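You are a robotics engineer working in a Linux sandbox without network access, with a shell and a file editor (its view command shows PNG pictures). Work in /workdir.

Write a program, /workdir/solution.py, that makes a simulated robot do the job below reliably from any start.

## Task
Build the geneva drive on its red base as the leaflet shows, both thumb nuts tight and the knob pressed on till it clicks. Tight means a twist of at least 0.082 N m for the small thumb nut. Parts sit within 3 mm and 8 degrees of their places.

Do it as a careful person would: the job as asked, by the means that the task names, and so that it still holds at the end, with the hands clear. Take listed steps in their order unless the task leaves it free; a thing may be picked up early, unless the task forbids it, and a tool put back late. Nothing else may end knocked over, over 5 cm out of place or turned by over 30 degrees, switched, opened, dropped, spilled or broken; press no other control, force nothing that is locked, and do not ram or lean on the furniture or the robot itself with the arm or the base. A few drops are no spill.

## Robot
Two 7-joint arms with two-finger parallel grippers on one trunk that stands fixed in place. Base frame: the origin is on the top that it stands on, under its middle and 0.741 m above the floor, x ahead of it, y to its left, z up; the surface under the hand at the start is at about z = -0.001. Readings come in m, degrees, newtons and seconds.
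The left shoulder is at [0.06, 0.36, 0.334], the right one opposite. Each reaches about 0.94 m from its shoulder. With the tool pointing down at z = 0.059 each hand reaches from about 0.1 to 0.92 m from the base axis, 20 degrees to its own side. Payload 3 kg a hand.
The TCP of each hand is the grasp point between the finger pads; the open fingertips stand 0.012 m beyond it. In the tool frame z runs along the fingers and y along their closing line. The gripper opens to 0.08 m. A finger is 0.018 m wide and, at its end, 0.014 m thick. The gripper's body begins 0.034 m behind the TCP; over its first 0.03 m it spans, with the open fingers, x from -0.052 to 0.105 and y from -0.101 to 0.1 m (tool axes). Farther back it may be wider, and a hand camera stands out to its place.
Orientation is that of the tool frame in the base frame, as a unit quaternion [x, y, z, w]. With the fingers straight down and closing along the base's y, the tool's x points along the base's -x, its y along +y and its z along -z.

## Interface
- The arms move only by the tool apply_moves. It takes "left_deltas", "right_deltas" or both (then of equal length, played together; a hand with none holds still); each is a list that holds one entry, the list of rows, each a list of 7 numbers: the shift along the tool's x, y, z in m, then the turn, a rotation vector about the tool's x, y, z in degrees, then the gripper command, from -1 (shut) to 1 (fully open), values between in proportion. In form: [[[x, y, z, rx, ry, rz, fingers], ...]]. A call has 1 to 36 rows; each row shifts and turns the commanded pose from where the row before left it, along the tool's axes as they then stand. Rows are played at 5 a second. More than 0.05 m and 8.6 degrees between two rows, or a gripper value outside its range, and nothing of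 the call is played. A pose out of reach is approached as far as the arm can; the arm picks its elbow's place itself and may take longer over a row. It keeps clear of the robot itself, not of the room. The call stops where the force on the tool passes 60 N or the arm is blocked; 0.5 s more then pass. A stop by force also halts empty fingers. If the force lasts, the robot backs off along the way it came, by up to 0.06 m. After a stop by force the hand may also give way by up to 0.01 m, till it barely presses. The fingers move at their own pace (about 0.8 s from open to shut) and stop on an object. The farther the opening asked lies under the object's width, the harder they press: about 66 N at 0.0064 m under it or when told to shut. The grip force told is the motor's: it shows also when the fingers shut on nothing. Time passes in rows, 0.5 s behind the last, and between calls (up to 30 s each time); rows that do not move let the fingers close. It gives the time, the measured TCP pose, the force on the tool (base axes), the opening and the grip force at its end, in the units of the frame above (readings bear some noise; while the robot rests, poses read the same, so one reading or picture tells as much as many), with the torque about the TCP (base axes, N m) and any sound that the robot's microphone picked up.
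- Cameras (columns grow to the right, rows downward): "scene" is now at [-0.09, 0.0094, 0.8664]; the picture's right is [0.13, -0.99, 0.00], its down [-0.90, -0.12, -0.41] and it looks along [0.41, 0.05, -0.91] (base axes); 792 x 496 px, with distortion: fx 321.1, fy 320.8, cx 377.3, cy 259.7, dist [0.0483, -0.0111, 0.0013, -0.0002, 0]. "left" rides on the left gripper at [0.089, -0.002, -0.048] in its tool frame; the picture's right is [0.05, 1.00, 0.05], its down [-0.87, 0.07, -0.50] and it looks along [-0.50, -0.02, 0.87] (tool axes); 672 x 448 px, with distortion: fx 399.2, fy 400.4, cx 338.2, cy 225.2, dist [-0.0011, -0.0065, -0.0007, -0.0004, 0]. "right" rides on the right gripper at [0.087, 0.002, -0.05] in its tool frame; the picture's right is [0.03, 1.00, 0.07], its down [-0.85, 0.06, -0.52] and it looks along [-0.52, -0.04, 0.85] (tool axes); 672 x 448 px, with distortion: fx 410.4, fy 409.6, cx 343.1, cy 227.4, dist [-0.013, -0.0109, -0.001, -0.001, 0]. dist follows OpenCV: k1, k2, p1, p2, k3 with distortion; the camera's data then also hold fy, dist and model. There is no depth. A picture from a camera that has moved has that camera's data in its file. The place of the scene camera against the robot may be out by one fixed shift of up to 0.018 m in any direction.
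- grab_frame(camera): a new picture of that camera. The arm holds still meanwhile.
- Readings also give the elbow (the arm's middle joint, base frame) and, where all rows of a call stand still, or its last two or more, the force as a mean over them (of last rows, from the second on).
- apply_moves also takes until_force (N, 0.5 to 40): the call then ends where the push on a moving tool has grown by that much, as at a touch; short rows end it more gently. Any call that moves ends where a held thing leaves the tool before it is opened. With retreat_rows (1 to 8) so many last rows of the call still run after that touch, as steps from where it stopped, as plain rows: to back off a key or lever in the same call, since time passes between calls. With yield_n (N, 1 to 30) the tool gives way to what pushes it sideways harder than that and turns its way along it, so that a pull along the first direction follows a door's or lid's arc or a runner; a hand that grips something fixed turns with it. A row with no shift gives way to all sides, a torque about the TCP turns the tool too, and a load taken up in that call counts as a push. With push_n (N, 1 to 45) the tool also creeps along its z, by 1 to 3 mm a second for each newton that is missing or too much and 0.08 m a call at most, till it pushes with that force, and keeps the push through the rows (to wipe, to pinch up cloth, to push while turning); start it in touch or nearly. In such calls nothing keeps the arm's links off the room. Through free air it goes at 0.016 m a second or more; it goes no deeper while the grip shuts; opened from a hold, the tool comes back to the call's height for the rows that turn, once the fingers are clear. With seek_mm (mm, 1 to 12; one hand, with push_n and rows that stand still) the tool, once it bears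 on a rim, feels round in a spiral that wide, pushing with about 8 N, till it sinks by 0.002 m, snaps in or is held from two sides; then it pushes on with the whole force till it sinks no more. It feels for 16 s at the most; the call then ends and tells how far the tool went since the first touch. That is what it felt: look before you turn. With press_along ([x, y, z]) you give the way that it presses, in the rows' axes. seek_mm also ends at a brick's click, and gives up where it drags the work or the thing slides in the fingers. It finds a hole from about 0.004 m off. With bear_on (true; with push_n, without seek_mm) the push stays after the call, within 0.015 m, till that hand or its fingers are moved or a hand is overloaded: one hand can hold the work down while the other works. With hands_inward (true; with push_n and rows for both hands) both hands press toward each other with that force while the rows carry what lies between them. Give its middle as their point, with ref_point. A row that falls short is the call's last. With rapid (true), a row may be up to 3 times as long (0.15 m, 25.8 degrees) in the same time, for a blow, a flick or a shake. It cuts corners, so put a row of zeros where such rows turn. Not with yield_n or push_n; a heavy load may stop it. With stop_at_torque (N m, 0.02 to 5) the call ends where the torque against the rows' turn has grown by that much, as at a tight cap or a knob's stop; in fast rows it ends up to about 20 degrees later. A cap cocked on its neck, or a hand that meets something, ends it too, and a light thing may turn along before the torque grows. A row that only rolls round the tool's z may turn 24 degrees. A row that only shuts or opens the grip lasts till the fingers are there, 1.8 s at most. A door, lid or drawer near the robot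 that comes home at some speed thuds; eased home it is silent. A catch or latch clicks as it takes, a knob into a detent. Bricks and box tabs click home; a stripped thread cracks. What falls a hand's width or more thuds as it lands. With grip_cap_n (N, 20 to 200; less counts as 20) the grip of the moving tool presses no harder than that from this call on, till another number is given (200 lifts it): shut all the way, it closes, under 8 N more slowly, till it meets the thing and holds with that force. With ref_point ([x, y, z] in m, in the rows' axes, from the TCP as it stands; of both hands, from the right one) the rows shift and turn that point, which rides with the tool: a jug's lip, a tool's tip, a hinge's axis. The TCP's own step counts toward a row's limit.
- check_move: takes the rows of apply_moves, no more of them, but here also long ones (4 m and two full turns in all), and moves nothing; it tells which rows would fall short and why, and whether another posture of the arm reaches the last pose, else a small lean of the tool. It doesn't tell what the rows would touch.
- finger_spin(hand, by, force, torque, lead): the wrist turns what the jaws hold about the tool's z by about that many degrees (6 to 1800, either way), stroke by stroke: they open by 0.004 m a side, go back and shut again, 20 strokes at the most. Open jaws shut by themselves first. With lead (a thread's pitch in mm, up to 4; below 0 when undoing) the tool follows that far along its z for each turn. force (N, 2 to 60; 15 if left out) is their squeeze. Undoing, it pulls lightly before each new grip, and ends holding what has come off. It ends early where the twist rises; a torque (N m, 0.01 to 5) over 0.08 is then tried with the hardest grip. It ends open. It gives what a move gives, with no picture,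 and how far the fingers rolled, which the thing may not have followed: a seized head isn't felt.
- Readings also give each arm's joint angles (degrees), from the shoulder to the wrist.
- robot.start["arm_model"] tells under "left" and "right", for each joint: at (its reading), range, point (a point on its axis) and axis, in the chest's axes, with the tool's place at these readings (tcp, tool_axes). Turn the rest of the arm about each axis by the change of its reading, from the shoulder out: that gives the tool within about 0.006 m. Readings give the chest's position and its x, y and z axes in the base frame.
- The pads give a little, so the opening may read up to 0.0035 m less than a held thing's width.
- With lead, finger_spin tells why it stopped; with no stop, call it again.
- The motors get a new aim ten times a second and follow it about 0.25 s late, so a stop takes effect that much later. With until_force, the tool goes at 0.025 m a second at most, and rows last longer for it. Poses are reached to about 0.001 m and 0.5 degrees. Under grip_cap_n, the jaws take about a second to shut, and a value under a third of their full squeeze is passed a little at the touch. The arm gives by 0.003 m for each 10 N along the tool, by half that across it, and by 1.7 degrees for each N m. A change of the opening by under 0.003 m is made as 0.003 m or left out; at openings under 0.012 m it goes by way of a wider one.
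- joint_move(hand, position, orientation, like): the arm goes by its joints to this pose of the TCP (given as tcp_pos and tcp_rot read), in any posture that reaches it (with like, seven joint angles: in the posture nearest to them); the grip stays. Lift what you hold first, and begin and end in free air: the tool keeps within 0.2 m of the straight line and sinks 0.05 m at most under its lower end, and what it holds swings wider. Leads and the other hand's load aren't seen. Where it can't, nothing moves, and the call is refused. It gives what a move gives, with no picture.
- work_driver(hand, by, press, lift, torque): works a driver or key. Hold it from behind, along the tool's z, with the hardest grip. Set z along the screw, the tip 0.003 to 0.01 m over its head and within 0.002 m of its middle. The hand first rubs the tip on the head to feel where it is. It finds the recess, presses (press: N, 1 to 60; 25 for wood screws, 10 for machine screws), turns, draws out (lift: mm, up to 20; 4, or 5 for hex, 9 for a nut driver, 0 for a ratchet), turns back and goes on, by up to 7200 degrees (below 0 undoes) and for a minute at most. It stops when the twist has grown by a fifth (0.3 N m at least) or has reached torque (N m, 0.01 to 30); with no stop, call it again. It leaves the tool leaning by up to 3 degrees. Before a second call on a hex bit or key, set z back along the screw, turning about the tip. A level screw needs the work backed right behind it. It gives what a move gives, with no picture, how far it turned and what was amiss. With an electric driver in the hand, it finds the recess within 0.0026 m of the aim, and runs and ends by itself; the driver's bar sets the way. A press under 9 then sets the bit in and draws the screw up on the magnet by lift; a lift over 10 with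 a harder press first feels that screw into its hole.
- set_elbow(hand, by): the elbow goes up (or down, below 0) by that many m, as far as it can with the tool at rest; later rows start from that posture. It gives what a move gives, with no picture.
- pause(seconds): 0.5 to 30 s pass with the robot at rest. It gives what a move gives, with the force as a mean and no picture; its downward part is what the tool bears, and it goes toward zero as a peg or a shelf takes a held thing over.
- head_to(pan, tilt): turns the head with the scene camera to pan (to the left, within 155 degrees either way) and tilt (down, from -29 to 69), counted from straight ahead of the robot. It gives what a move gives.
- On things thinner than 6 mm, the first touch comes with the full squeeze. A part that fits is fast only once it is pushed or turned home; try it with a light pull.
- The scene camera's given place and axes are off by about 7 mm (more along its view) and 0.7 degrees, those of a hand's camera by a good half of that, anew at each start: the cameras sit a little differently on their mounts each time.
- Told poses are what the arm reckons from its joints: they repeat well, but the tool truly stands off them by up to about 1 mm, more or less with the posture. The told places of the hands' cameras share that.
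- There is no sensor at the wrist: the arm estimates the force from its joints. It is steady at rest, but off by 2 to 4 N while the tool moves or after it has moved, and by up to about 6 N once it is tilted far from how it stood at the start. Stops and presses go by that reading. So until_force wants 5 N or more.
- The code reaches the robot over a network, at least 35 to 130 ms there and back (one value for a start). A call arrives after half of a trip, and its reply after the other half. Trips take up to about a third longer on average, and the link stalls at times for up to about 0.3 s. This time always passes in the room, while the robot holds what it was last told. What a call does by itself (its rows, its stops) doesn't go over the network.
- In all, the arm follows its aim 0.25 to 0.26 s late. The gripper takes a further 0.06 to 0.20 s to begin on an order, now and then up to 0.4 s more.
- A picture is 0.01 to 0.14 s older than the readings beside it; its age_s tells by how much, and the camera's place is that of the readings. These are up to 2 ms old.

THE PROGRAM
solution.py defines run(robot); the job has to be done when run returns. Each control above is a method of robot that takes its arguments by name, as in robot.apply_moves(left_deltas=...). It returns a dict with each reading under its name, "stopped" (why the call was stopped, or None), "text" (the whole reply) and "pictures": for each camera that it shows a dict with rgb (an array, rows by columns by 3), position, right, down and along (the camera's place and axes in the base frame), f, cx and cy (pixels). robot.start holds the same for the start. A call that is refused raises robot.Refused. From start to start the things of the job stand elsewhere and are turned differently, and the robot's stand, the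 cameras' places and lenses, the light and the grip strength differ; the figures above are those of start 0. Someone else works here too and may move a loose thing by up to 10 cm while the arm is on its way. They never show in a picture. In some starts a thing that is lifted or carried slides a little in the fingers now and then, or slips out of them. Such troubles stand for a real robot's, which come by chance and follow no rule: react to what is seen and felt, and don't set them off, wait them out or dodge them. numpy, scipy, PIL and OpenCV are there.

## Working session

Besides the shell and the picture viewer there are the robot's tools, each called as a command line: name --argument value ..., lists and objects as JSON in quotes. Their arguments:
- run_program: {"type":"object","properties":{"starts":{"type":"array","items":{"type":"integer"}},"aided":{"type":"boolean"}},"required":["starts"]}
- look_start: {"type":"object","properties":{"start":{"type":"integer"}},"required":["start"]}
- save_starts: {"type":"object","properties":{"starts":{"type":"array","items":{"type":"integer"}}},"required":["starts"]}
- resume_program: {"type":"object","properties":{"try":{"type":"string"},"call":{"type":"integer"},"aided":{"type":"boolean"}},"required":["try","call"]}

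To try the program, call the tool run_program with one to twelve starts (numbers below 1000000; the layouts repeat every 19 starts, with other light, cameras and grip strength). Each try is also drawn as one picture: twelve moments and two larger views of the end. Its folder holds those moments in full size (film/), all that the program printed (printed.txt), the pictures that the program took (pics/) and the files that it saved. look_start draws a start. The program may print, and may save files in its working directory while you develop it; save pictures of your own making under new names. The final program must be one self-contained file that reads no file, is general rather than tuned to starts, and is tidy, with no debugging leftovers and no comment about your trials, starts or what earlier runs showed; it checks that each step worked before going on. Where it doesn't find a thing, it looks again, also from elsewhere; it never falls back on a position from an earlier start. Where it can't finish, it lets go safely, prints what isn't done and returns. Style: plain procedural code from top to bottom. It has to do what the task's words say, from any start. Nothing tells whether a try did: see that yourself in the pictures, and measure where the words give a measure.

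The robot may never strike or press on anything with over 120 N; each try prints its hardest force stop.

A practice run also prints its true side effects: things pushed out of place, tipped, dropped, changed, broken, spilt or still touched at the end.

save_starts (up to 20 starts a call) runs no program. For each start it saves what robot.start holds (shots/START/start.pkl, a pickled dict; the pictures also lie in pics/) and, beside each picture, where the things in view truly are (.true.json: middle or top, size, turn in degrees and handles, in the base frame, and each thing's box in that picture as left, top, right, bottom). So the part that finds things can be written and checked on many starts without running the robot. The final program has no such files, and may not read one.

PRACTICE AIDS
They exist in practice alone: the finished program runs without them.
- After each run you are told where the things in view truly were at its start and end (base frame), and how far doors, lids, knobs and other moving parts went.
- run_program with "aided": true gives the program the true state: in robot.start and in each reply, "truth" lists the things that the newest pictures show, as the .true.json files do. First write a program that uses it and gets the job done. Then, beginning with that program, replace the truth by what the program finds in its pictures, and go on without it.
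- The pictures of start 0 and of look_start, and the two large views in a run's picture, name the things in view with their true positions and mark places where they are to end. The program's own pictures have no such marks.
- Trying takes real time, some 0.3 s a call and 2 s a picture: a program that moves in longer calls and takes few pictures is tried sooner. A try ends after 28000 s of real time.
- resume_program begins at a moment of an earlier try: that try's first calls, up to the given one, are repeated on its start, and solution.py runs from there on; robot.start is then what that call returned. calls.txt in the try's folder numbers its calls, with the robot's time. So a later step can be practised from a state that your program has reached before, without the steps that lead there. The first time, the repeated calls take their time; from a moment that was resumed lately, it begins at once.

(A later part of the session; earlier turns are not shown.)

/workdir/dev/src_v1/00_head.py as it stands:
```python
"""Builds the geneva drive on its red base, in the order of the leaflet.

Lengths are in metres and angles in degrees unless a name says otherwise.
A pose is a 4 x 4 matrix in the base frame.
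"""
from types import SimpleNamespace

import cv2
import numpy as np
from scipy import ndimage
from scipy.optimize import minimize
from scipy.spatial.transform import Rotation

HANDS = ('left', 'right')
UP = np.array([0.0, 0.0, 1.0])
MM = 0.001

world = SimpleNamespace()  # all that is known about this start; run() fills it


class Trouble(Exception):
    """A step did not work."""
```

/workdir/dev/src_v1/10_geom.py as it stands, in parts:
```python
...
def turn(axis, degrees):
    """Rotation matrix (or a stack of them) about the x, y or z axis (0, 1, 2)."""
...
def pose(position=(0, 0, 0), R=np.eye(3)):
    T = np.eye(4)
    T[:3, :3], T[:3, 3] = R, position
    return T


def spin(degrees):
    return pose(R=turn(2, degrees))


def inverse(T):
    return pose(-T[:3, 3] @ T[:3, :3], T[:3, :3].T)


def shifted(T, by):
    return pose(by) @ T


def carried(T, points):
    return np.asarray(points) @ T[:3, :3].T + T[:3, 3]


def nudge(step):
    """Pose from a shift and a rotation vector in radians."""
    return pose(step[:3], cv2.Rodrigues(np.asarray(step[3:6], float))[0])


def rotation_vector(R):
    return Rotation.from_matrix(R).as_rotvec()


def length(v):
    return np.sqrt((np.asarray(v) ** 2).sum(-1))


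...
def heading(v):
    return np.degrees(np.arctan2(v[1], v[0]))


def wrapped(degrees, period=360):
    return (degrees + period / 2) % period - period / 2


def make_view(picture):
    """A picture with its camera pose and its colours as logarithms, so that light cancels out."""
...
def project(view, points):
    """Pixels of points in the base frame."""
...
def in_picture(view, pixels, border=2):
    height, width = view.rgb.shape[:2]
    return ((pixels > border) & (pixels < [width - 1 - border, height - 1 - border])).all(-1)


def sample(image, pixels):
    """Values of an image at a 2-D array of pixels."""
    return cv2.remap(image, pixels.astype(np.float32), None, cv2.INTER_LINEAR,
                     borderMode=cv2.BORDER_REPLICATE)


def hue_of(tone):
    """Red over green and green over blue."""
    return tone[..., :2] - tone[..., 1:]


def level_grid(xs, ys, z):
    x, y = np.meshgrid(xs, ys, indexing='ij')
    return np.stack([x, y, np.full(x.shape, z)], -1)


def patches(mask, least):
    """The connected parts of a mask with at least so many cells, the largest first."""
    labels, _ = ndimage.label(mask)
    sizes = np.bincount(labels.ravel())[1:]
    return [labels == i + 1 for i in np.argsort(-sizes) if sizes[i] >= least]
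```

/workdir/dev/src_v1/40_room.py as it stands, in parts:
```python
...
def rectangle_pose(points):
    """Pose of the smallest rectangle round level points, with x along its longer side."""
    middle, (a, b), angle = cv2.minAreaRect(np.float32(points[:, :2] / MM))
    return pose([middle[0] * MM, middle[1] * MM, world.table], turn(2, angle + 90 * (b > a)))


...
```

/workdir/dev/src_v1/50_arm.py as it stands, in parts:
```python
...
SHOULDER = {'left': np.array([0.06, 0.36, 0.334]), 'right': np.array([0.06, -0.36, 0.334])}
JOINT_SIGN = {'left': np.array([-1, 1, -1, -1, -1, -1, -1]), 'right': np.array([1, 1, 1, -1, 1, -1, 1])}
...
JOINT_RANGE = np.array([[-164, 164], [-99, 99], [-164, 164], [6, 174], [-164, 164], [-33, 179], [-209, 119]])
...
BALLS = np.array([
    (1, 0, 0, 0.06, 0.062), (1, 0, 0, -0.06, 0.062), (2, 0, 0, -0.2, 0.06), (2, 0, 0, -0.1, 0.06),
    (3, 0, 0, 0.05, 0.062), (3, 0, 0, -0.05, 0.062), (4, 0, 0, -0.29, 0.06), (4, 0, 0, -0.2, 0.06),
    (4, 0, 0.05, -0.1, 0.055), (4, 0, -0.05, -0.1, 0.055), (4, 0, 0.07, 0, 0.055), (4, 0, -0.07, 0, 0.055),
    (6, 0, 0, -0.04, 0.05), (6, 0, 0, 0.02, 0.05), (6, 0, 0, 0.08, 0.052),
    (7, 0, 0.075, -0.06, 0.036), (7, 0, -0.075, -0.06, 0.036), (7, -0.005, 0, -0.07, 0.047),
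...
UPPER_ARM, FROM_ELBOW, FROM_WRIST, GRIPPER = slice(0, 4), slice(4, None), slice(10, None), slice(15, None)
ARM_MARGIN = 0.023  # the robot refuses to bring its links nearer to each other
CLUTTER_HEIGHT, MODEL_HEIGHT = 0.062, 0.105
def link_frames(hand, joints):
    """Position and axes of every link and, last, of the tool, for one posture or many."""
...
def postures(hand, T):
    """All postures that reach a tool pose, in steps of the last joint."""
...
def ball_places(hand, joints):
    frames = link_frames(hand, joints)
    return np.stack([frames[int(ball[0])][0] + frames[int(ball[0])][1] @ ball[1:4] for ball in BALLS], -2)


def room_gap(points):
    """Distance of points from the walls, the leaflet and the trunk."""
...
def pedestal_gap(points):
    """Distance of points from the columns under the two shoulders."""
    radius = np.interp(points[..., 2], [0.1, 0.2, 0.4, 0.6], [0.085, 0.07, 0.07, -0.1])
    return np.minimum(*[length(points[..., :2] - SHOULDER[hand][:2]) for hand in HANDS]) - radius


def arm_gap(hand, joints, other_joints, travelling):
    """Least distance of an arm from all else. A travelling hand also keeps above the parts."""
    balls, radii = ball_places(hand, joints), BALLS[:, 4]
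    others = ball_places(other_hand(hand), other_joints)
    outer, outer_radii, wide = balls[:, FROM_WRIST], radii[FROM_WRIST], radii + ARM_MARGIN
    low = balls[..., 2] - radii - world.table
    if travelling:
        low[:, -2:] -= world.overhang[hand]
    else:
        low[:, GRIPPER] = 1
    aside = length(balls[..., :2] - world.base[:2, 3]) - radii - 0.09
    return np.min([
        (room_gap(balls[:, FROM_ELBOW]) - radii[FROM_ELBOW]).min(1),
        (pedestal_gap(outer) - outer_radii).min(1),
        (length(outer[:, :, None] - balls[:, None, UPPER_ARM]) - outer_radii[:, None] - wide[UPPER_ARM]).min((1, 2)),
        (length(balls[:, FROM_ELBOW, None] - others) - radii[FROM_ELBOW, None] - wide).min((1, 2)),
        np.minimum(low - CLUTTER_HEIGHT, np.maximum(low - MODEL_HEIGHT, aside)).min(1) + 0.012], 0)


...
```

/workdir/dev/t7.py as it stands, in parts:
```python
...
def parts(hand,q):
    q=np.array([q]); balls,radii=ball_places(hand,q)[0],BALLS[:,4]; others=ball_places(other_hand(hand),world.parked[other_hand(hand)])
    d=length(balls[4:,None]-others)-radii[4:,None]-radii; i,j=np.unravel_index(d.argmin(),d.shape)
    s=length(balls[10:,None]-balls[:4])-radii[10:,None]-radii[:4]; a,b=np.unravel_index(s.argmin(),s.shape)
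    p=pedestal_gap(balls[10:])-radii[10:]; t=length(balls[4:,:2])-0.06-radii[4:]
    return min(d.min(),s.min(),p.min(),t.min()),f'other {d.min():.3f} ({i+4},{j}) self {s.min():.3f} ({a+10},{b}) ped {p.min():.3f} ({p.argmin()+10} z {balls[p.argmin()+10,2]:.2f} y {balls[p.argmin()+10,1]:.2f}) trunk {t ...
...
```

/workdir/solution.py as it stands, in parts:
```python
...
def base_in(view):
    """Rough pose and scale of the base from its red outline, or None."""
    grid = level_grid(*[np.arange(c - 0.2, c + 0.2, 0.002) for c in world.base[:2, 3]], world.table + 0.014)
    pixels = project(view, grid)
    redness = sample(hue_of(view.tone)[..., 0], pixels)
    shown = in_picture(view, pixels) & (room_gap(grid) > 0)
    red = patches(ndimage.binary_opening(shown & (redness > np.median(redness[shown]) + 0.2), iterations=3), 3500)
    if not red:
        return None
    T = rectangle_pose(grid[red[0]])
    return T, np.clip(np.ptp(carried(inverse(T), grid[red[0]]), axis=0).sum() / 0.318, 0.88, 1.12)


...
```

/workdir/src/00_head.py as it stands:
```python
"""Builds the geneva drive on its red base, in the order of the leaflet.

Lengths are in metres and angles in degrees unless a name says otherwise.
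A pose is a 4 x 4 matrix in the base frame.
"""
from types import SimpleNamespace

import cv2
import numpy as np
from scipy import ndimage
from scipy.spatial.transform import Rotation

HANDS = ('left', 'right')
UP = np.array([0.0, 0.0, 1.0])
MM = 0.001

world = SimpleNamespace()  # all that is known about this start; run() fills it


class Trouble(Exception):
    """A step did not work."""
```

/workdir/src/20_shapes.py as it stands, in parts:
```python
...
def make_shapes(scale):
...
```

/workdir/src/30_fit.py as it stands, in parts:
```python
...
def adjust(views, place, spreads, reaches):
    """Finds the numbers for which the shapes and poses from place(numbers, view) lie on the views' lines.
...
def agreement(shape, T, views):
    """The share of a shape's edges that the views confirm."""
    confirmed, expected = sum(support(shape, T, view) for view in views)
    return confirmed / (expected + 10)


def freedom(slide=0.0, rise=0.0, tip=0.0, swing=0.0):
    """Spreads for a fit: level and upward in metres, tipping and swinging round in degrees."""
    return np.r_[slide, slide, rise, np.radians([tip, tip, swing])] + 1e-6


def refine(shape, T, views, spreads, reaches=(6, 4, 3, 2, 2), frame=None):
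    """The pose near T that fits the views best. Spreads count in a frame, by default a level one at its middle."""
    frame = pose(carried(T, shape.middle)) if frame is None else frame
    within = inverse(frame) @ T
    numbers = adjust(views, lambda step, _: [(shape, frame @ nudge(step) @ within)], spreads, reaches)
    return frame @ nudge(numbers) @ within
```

```bash
cd /workdir && python3 - <<'E'
def sub(path, old, new):
    s=open(path).read(); assert s.count(old)==1,(path,old,s.count(old)); open(path,'w').write(s.replace(old,new))
p='src/50_arm.py'
s=open(p).read()
a=s.index('def arm_gap(')
s=s[:a]+'''def headroom(balls, radii):
    """How far balls are above the height of the loose parts and of the model."""
    low = balls[..., 2] - radii - world.table
    aside = length(balls[..., :2] - world.base[:2, 3]) - radii - 0.1
    return np.minimum(low - CLUTTER_HEIGHT, np.maximum(low - MODEL_HEIGHT, aside))


def load_of(hand):
    """Points of the part that a hand holds, in its tool frame; the TCP alone if it is empty."""
    held = world.held
    return carried(held.pose, held.shape.corners[::6]) if held and held.hand == hand else np.zeros((1, 3))


def arm_gap(hand, joints, other_joints, travelling):
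    """Least distance of an arm from all else. A travelling hand also keeps above the parts, and so does its load."""
    balls, radii = ball_places(hand, joints), BALLS[:, 4]
    others = ball_places(other_hand(hand), other_joints)
    outer, outer_radii, wide = balls[:, FROM_WRIST], radii[FROM_WRIST], radii + ARM_MARGIN
    gaps = [
        (room_gap(balls[:, FROM_ELBOW]) - radii[FROM_ELBOW]).min(1),
        (pedestal_gap(outer) - outer_radii).min(1) - PEDESTAL_MARGIN,
        (length(outer[:, :, None] - balls[:, None, UPPER_ARM]) - outer_radii[:, None] - wide[UPPER_ARM]).min((1, 2)),
        (length(balls[:, FROM_ELBOW, None] - others) - radii[FROM_ELBOW, None] - wide).min((1, 2)),
        headroom(balls, radii)[:, :None if travelling else GRIPPER.start].min(1) + 0.012]
    if travelling:
        p, R = link_frames(hand, joints)[-1]
        load = p[:, None] + load_of(hand) @ np.swapaxes(R, 1, 2)
        gaps.append(np.min([headroom(load, 0.01) + 0.022, room_gap(load), pedestal_gap(load)], (0, 2)))
    return np.min(gaps, 0)


def best_posture(hand, T, near, pull=0.01, travelling=False, roll=0):
    """The easiest free posture for a tool pose and what it costs, or (None, inf).

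    From that posture the last joint can roll the tool on by so many degrees.
    """
    rolled = np.r_[np.zeros(6), roll * JOINT_SIGN[hand][6]]
    q = postures(hand, T)
    spare = np.min([np.minimum(v - JOINT_RANGE[:, 0], JOINT_RANGE[:, 1] - v) for v in (q, q + rolled)], 0)
    cost = (np.clip([25, 20, 25, 10, 25, 25, 30] - spare, 0, None) ** 2).sum(1) / 150
    cost += np.clip(65 - q[:, 3], 0, None) ** 2 / 300 + np.abs(q[:, 2]) / 80 + (q[:, 4] / 90) ** 2
    cost += pull * length(q - near) + np.where(spare[:, 6] > 2, 0, np.inf)
    for failed in world.failed_postures[hand]:
        cost += np.clip(40 - length(q - failed), 0, None) / 4
    order = np.argsort(cost)[:90]
    for some in (order[:6], order[6::2]):
        if len(some):
            gap = np.min([arm_gap(hand, q[some] + share * rolled, world.parked[other_hand(hand)], travelling)
                          for share in np.linspace(0, 1, roll // 30 + 1)], 0)
            total = np.where(gap > 0.01, cost[some] + np.clip(0.025 - gap, 0, None) * 60, np.inf)
            if np.isfinite(total.min()):
                return q[some][total.argmin()], total.min()
    return None, np.inf


def parking_postures(hand):
    """Postures high up and folded back, out of the other arm's way and clear of the walls; the best first."""
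    q = np.array([[swing, lean, 0, bend, 0, 180 - lean - bend, swing - 45] for swing in range(-30, 31, 10)
                  for lean, bend in ((-25, 120), (-25, 135), (-40, 120), (-40, 135), (-55, 135), (-55, 150))], float)
    balls = ball_places(hand, q)
    gap = (room_gap(balls[:, FROM_ELBOW]) - BALLS[FROM_ELBOW, 4]).min(1)
    tcp = balls[:, -2:].mean(1)
    return q[np.argsort(-20 * np.minimum(gap, 0.05) - np.abs(tcp[:, 1]) - 2 * np.minimum(tcp[:, 2], 0.52))]


def way_to(hand, goal, detour):
    """Postures through which the arm gets to the goal without touching anything."""
    start, other = joints_of(hand), joints_of(other_hand(hand))
    needed = min(0.01, arm_gap(hand, np.array([start, goal]), other, True).min() - 0.002)

    def free(a, b):
        steps = np.linspace(a, b, int(np.abs(b - a).max() / 3) + 3)
        return arm_gap(hand, steps, other, True).min() >= needed

    if not detour and free(start, goal):
        return [goal]
    for spread in (5, 10, 20, 35, 50):
        for _ in range(60):
            swerve = world.random.normal(0, spread, 7) * [1, 1, 1, 1, 1, 1, 0.5]
            stops = [np.clip(start + share * (goal - start) + swerve, JOINT_RANGE[:, 0] + 5, JOINT_RANGE[:, 1] - 5)
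                     for share in (0.15, 0.85)]
            if free(start, stops[0]) and free(stops[1], goal) and free(*stops):
                return stops + [goal]
    raise Trouble(f'the {hand} arm finds no free way')


def clear_above(T, load):
    """The tool pose straight above T from which the hand can travel with these points as its load."""
    room = min(headroom(carried(T, BALLS[GRIPPER, 1:4]), BALLS[GRIPPER, 4] + 0.012).min(),
               headroom(carried(T, load), 0.02).min() + 0.008)
    return T if room > -MM else clear_above(shifted(T, -room * UP), load)


# ---------------------------------------------------------------- the arms: moving and looking

def other_hand(hand):
    return 'right' if hand == 'left' else 'left'


def command(name, **arguments):
    """Calls one of the robot's controls and keeps its readings."""
    try:
        world.reading = getattr(world.robot, name)(**arguments)
    except world.robot.Refused as refusal:
        raise Trouble(f'{name} was refused: {refusal}') from None
    held = world.held
    if held and gap_of(held.hand) < held.width - 0.005:
        world.held, world.last_seen = None, tool_of(held.hand)[:3, 3]
        world.aim[held.hand] = tool_of(held.hand)
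        raise Slipped(f'the {held.kind} slipped out of the fingers')
    return world.reading


def joints_of(hand):
    return np.array(world.reading[hand + '_joint angles'])


def tool_of(hand):
    return pose(world.reading[hand + '_tcp_pos'], Rotation.from_quat(world.reading[hand + '_tcp_rot']).as_matrix())


def gap_of(hand):
    return world.reading[hand + '_finger_gap']


def pointing_down(yaw, tilt=0.0):
    """Tool axes with the camera behind the hand as seen along yaw; a positive tilt raises the camera."""
    return turn(2, yaw) @ turn(1, 180 + tilt)


def play(hand, rows, **options):
    """Plays rows of shifts and turns with the opening that the fingers were last given."""
    fingers = float(np.clip(world.opening[hand] / 0.04 - 1, -1, 1))
    return command('apply_moves', **{hand + '_deltas': [[[*map(float, row), fingers] for row in rows]]}, **options)


def go_straight(hand, T, step=0.03, **options):
    """Moves the tool in a line. Tells whether it got there without being stopped."""
    start = world.aim[hand]
    shift, twist = T[:3, 3] - start[:3, 3], rotation_vector(start[:3, :3].T @ T[:3, :3])
    count = min(36, int(max(length(shift) / step, np.degrees(length(twist)) / 7)) + 1)
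    rows = [[*(shift / count) @ (start @ nudge(np.r_[0, 0, 0, twist * i / count]))[:3, :3], *np.degrees(twist) / count]
            for i in range(count)]
    stopped = play(hand, rows, **options)['stopped']
    share = np.clip((tool_of(hand)[:3, 3] - start[:3, 3]) @ shift / max(shift @ shift, 1e-9), 0, 1) if stopped else 1
    world.aim[hand] = shifted(start @ nudge(np.r_[0, 0, 0, twist * share]), shift * share)
    if 'measured one' in world.reading['text'] or length(world.aim[hand][:3, 3] - tool_of(hand)[:3, 3]) > 0.008:
        world.aim[hand] = tool_of(hand)
        return False
    return not stopped


def set_fingers(hand, opening):
    world.opening[hand] = opening
    play(hand, np.zeros((2, 6)))


def rise(hand):
    """Lifts the tool straight up till it and its load are clear of all parts."""
    T = clear_above(world.aim[hand], load_of(hand))
    if T[2, 3] - world.aim[hand][2, 3] > 0.014:
        go_straight(hand, T, step=0.015)


def follow(hand, stops):
    """Moves the arm by its joints through postures, in legs short enough to stay on the checked way."""
    for stop in stops:
        start = joints_of(hand)
        legs = int((np.abs(stop - start) / [70, 50, 70, 50, 50, 50, 400]).max()) + 1
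        for q in np.linspace(start, stop, legs + 1)[1:]:
            p, R = link_frames(hand, q)[-1]
            reply = command('joint_move', hand=hand, position=p.tolist(), like=q.tolist(),
                            orientation=Rotation.from_matrix(R).as_quat().tolist())
            world.aim[hand] = tool_of(hand) if reply['stopped'] else pose(p, R)
            if reply['stopped']:
                raise Trouble(f"the {hand} arm was stopped: {reply['stopped']}")


def travel(hand, goal):
    """Takes the arm to a posture in free air, by another way if one fails. Tells whether it got there."""
    rise(hand)
    for attempt in range(3):
        try:
            follow(hand, way_to(hand, goal, detour=attempt > 0))
            return True
        except Slipped:
            raise
        except Trouble as trouble:
            print(trouble)
    world.failed_postures[hand].append(goal)
    return False


def is_parked(hand):
    return length(tool_of(hand)[:3, 3] - link_frames(hand, world.parked[hand])[-1][0]) < 0.02


def park(hand):
    if is_parked(hand) or travel(hand, world.parked[hand]):
        return
    for posture in parking_postures(hand)[1:6]:
        if travel(hand, posture):
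            world.parked[hand] = posture
            return
    raise Trouble(f'the {hand} arm cannot be parked')


def go_to(hand, posture):
    """Parks the other arm and brings this one to a posture."""
    park(other_hand(hand))
    if not travel(hand, posture):
        raise Trouble(f'the {hand} arm does not get there')


def look(hand):
    """A new view from a hand's camera, with the camera's place corrected."""
    view = make_view(world.robot.grab_frame(camera=hand)['pictures'][hand])
    view.hand, view.gap = hand, gap_of(hand)
    view.tool = view.told @ inverse(world.mount[hand])
    view.pose = view.told @ world.mount_error[hand]
    return view


def viewing_pose(hand, target, distance, R):
    """Tool pose with these axes at which the target is in the middle of the picture."""
    camera = world.mount[hand] @ world.mount_error[hand]
    return pose(target - R @ (camera[:3, 3] + distance * camera[:3, 2]), R)


def view_of(target, distance, tilts, hands=HANDS, yaws=range(0, 360, 20)):
    """Looks at a target from the easiest posture, preferring the first tilts; from farther off if need be."""
    choices = []
    trials = sorted((1.5 * rank + 40 * more, tilt, distance + more)
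                    for rank, tilt in enumerate(tilts) for more in (0, 0.05, 0.1))
    for penalty, tilt, away in trials:
        if choices and min(choice[0] for choice in choices) < penalty + 1.5:
            break
        for hand in hands:
            for yaw in yaws:
                T = viewing_pose(hand, target, away, pointing_down(yaw, tilt))
                sight = np.linspace((T @ world.mount[hand])[:3, 3], target, 8, endpoint=False)
                if min(pedestal_gap(sight).min(), room_gap(sight).min()) > 0:
                    posture, cost = best_posture(hand, T, joints_of(hand), travelling=True)
                    if posture is not None:
                        choices.append((cost + penalty + (not is_parked(other_hand(hand))), hand, posture))
    for _, hand, posture in sorted(choices, key=lambda choice: choice[0])[:6:2]:
        park(other_hand(hand))
        if travel(hand, posture):
            return look(hand)
    return None
'''
s=s.replace("ARM_MARGIN = 0.023  # the robot refuses to bring its links nearer to each other","ARM_MARGIN, PEDESTAL_MARGIN = 0.023, 0.009  # the robot refuses to come nearer to itself")
open(p,'w').write(s)
sub('src/00_head.py','''    """A step did not work."""
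''','''    """A step did not work."""


class Slipped(Trouble):
    """The part that was held has left the fingers."""
''')
E
cat > src/60_calib.py <<'E'
# ---------------------------------------------------------------- measuring the base and the hands' cameras

def base_in(view):
    """Rough pose and scale of the base from its red outline, or None."""
    grid = level_grid(*[np.arange(c - 0.24, c + 0.24, 0.002) for c in world.base[:2, 3]], world.table + 0.014)
    pixels = project(view, grid)
    hue = sample(hue_of(view.tone), pixels)
    shown = in_picture(view, pixels) & (room_gap(grid) > 0)
    hue -= np.median(hue[shown], 0)
    red = patches(ndimage.binary_opening(shown & (hue[..., 0] > 0.2) & (hue[..., 0] > hue[..., 1]), iterations=3), 2500)
    if not red:
        return None
    T = rectangle_pose(grid[red[0]])
    return T, np.clip(np.ptp(carried(inverse(T), grid[red[0]]), axis=0).sum() / 0.318, 0.88, 1.12)


def find_base(hand, scale=None):
    """Looks for the base round its last known place and notes where it is. Gives that view and the scale."""
    outward = heading(world.base[:3, 3] - SHOULDER[hand])
    for distance, yaws in ((0.3, [-80, 80]), (0.38, [-40, 0, 40]), (0.33, [-120, -60, 60, 120])):
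        view = view_of(world.base[:3, 3], distance, (25, 10, 0), [hand], outward + np.array(yaws))
        rough = base_in(view) if view else None
        if rough:
            shape = make_shapes(scale or rough[1])['base']
            fits = [refine(shape, rough[0] @ spin(yaw), [view], freedom(0.01, 0.001 if scale else 0.01, swing=6),
                           (12, 8, 5, 3, 2)) for yaw in (0, 180)]
            if scale:
                T = max(fits, key=lambda T: T[:3, 0] @ world.base[:3, 0])
            else:
                T = max(fits, key=lambda T: agreement(shape, T, [view]))
            if agreement(shape, T, [view]) > 0.25:
                world.base = T
                return view, scale or rough[1]
    raise Trouble('the base is not found')


def base_views(hand, first):
    """Views of the base from several sides."""
    outward = heading(world.base[:3, 3] - SHOULDER[hand])
    side = np.sign(wrapped(heading(-first.tool[:3, 0]) - outward))
    views = [view_of(carried(world.base, [0, 0, 0.02]), 0.19, (tilt, 10), [hand], outward + side * (yaw + np.array([0, 15])))
             for yaw, tilt in ((70, -10), (0, 35), (-10, 0), (-95, 0))]
    return [first] + [view for view in views if view]


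def colour_cast(views):
    """A hand camera's colour cast, from the bare table round the base."""
    grid = level_grid(*[np.arange(c - 0.15, c + 0.15, 0.01) for c in world.base[:2, 3]], world.table)
    bare = (room_gap(grid) > 0.01) & (pedestal_gap(grid) > 0.07)
    for T, half in [(world.base, (0.115, 0.075))] + [(board, (0.13, 0.13)) for board in world.boards]:
        bare &= (np.abs(carried(inverse(T), grid)[..., :2]) > half).any(-1)
    hues = [sample(hue_of(view.tone), project(view, grid))[bare & in_picture(view, project(view, grid))] for view in views]
    return np.median(np.concatenate(hues), 0) - world.wood


def measure_base():
    """Finds the base, the table's height, the size of all parts and the true places of both hand cameras together."""
    views = []
    for hand in HANDS:
        first, scale = find_base(hand)
        views += base_views(hand, first)
    start, shape = world.base, make_shapes(scale)['base']

    # The numbers: height and scale, then for each hand the base's x, y and turn and the camera's shift and turn.
    def place(numbers, view):
        own = numbers[2:].reshape(2, 9)[HANDS.index(view.hand)]
        view.pose = view.told @ nudge(own[3:])
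        T = shifted(start, [*own[:2], numbers[0]]) @ spin(np.degrees(own[2]))
        return [(shape, T @ np.diag([1 + numbers[1]] * 3 + [1]))]

    spreads = [0.01, 0.03] + 2 * ([0.01, 0.01, 0.1] + [0.004] * 3 + [0.008] * 3)
    numbers = adjust(views, place, spreads, (24, 24, 24, 16, 16, 12, 8, 6, 4, 3, 2, 2))
    good = [view.hand for view in views if agreement(*place(numbers, view)[0], [view]) > 0.35]
    if min(good.count(hand) for hand in HANDS) < 3 or len(good) < len(views) - 2:
        raise Trouble('the views of the base do not agree')
    each = numbers[2:].reshape(2, 9)
    x, y, yaw = each[:, :3].mean(0)
    world.mount_error = {hand: nudge(own[3:]) for hand, own in zip(HANDS, each)}
    world.scale = scale * (1 + numbers[1])
    world.shapes = make_shapes(world.scale)
    world.base = shifted(start, [x, y, numbers[0]]) @ spin(np.degrees(yaw))
    world.table = world.base[2, 3]
    world.grey = {hand: colour_cast([view for view in views if view.hand == hand]) for hand in HANDS}
E
```

```text
(no output)
```

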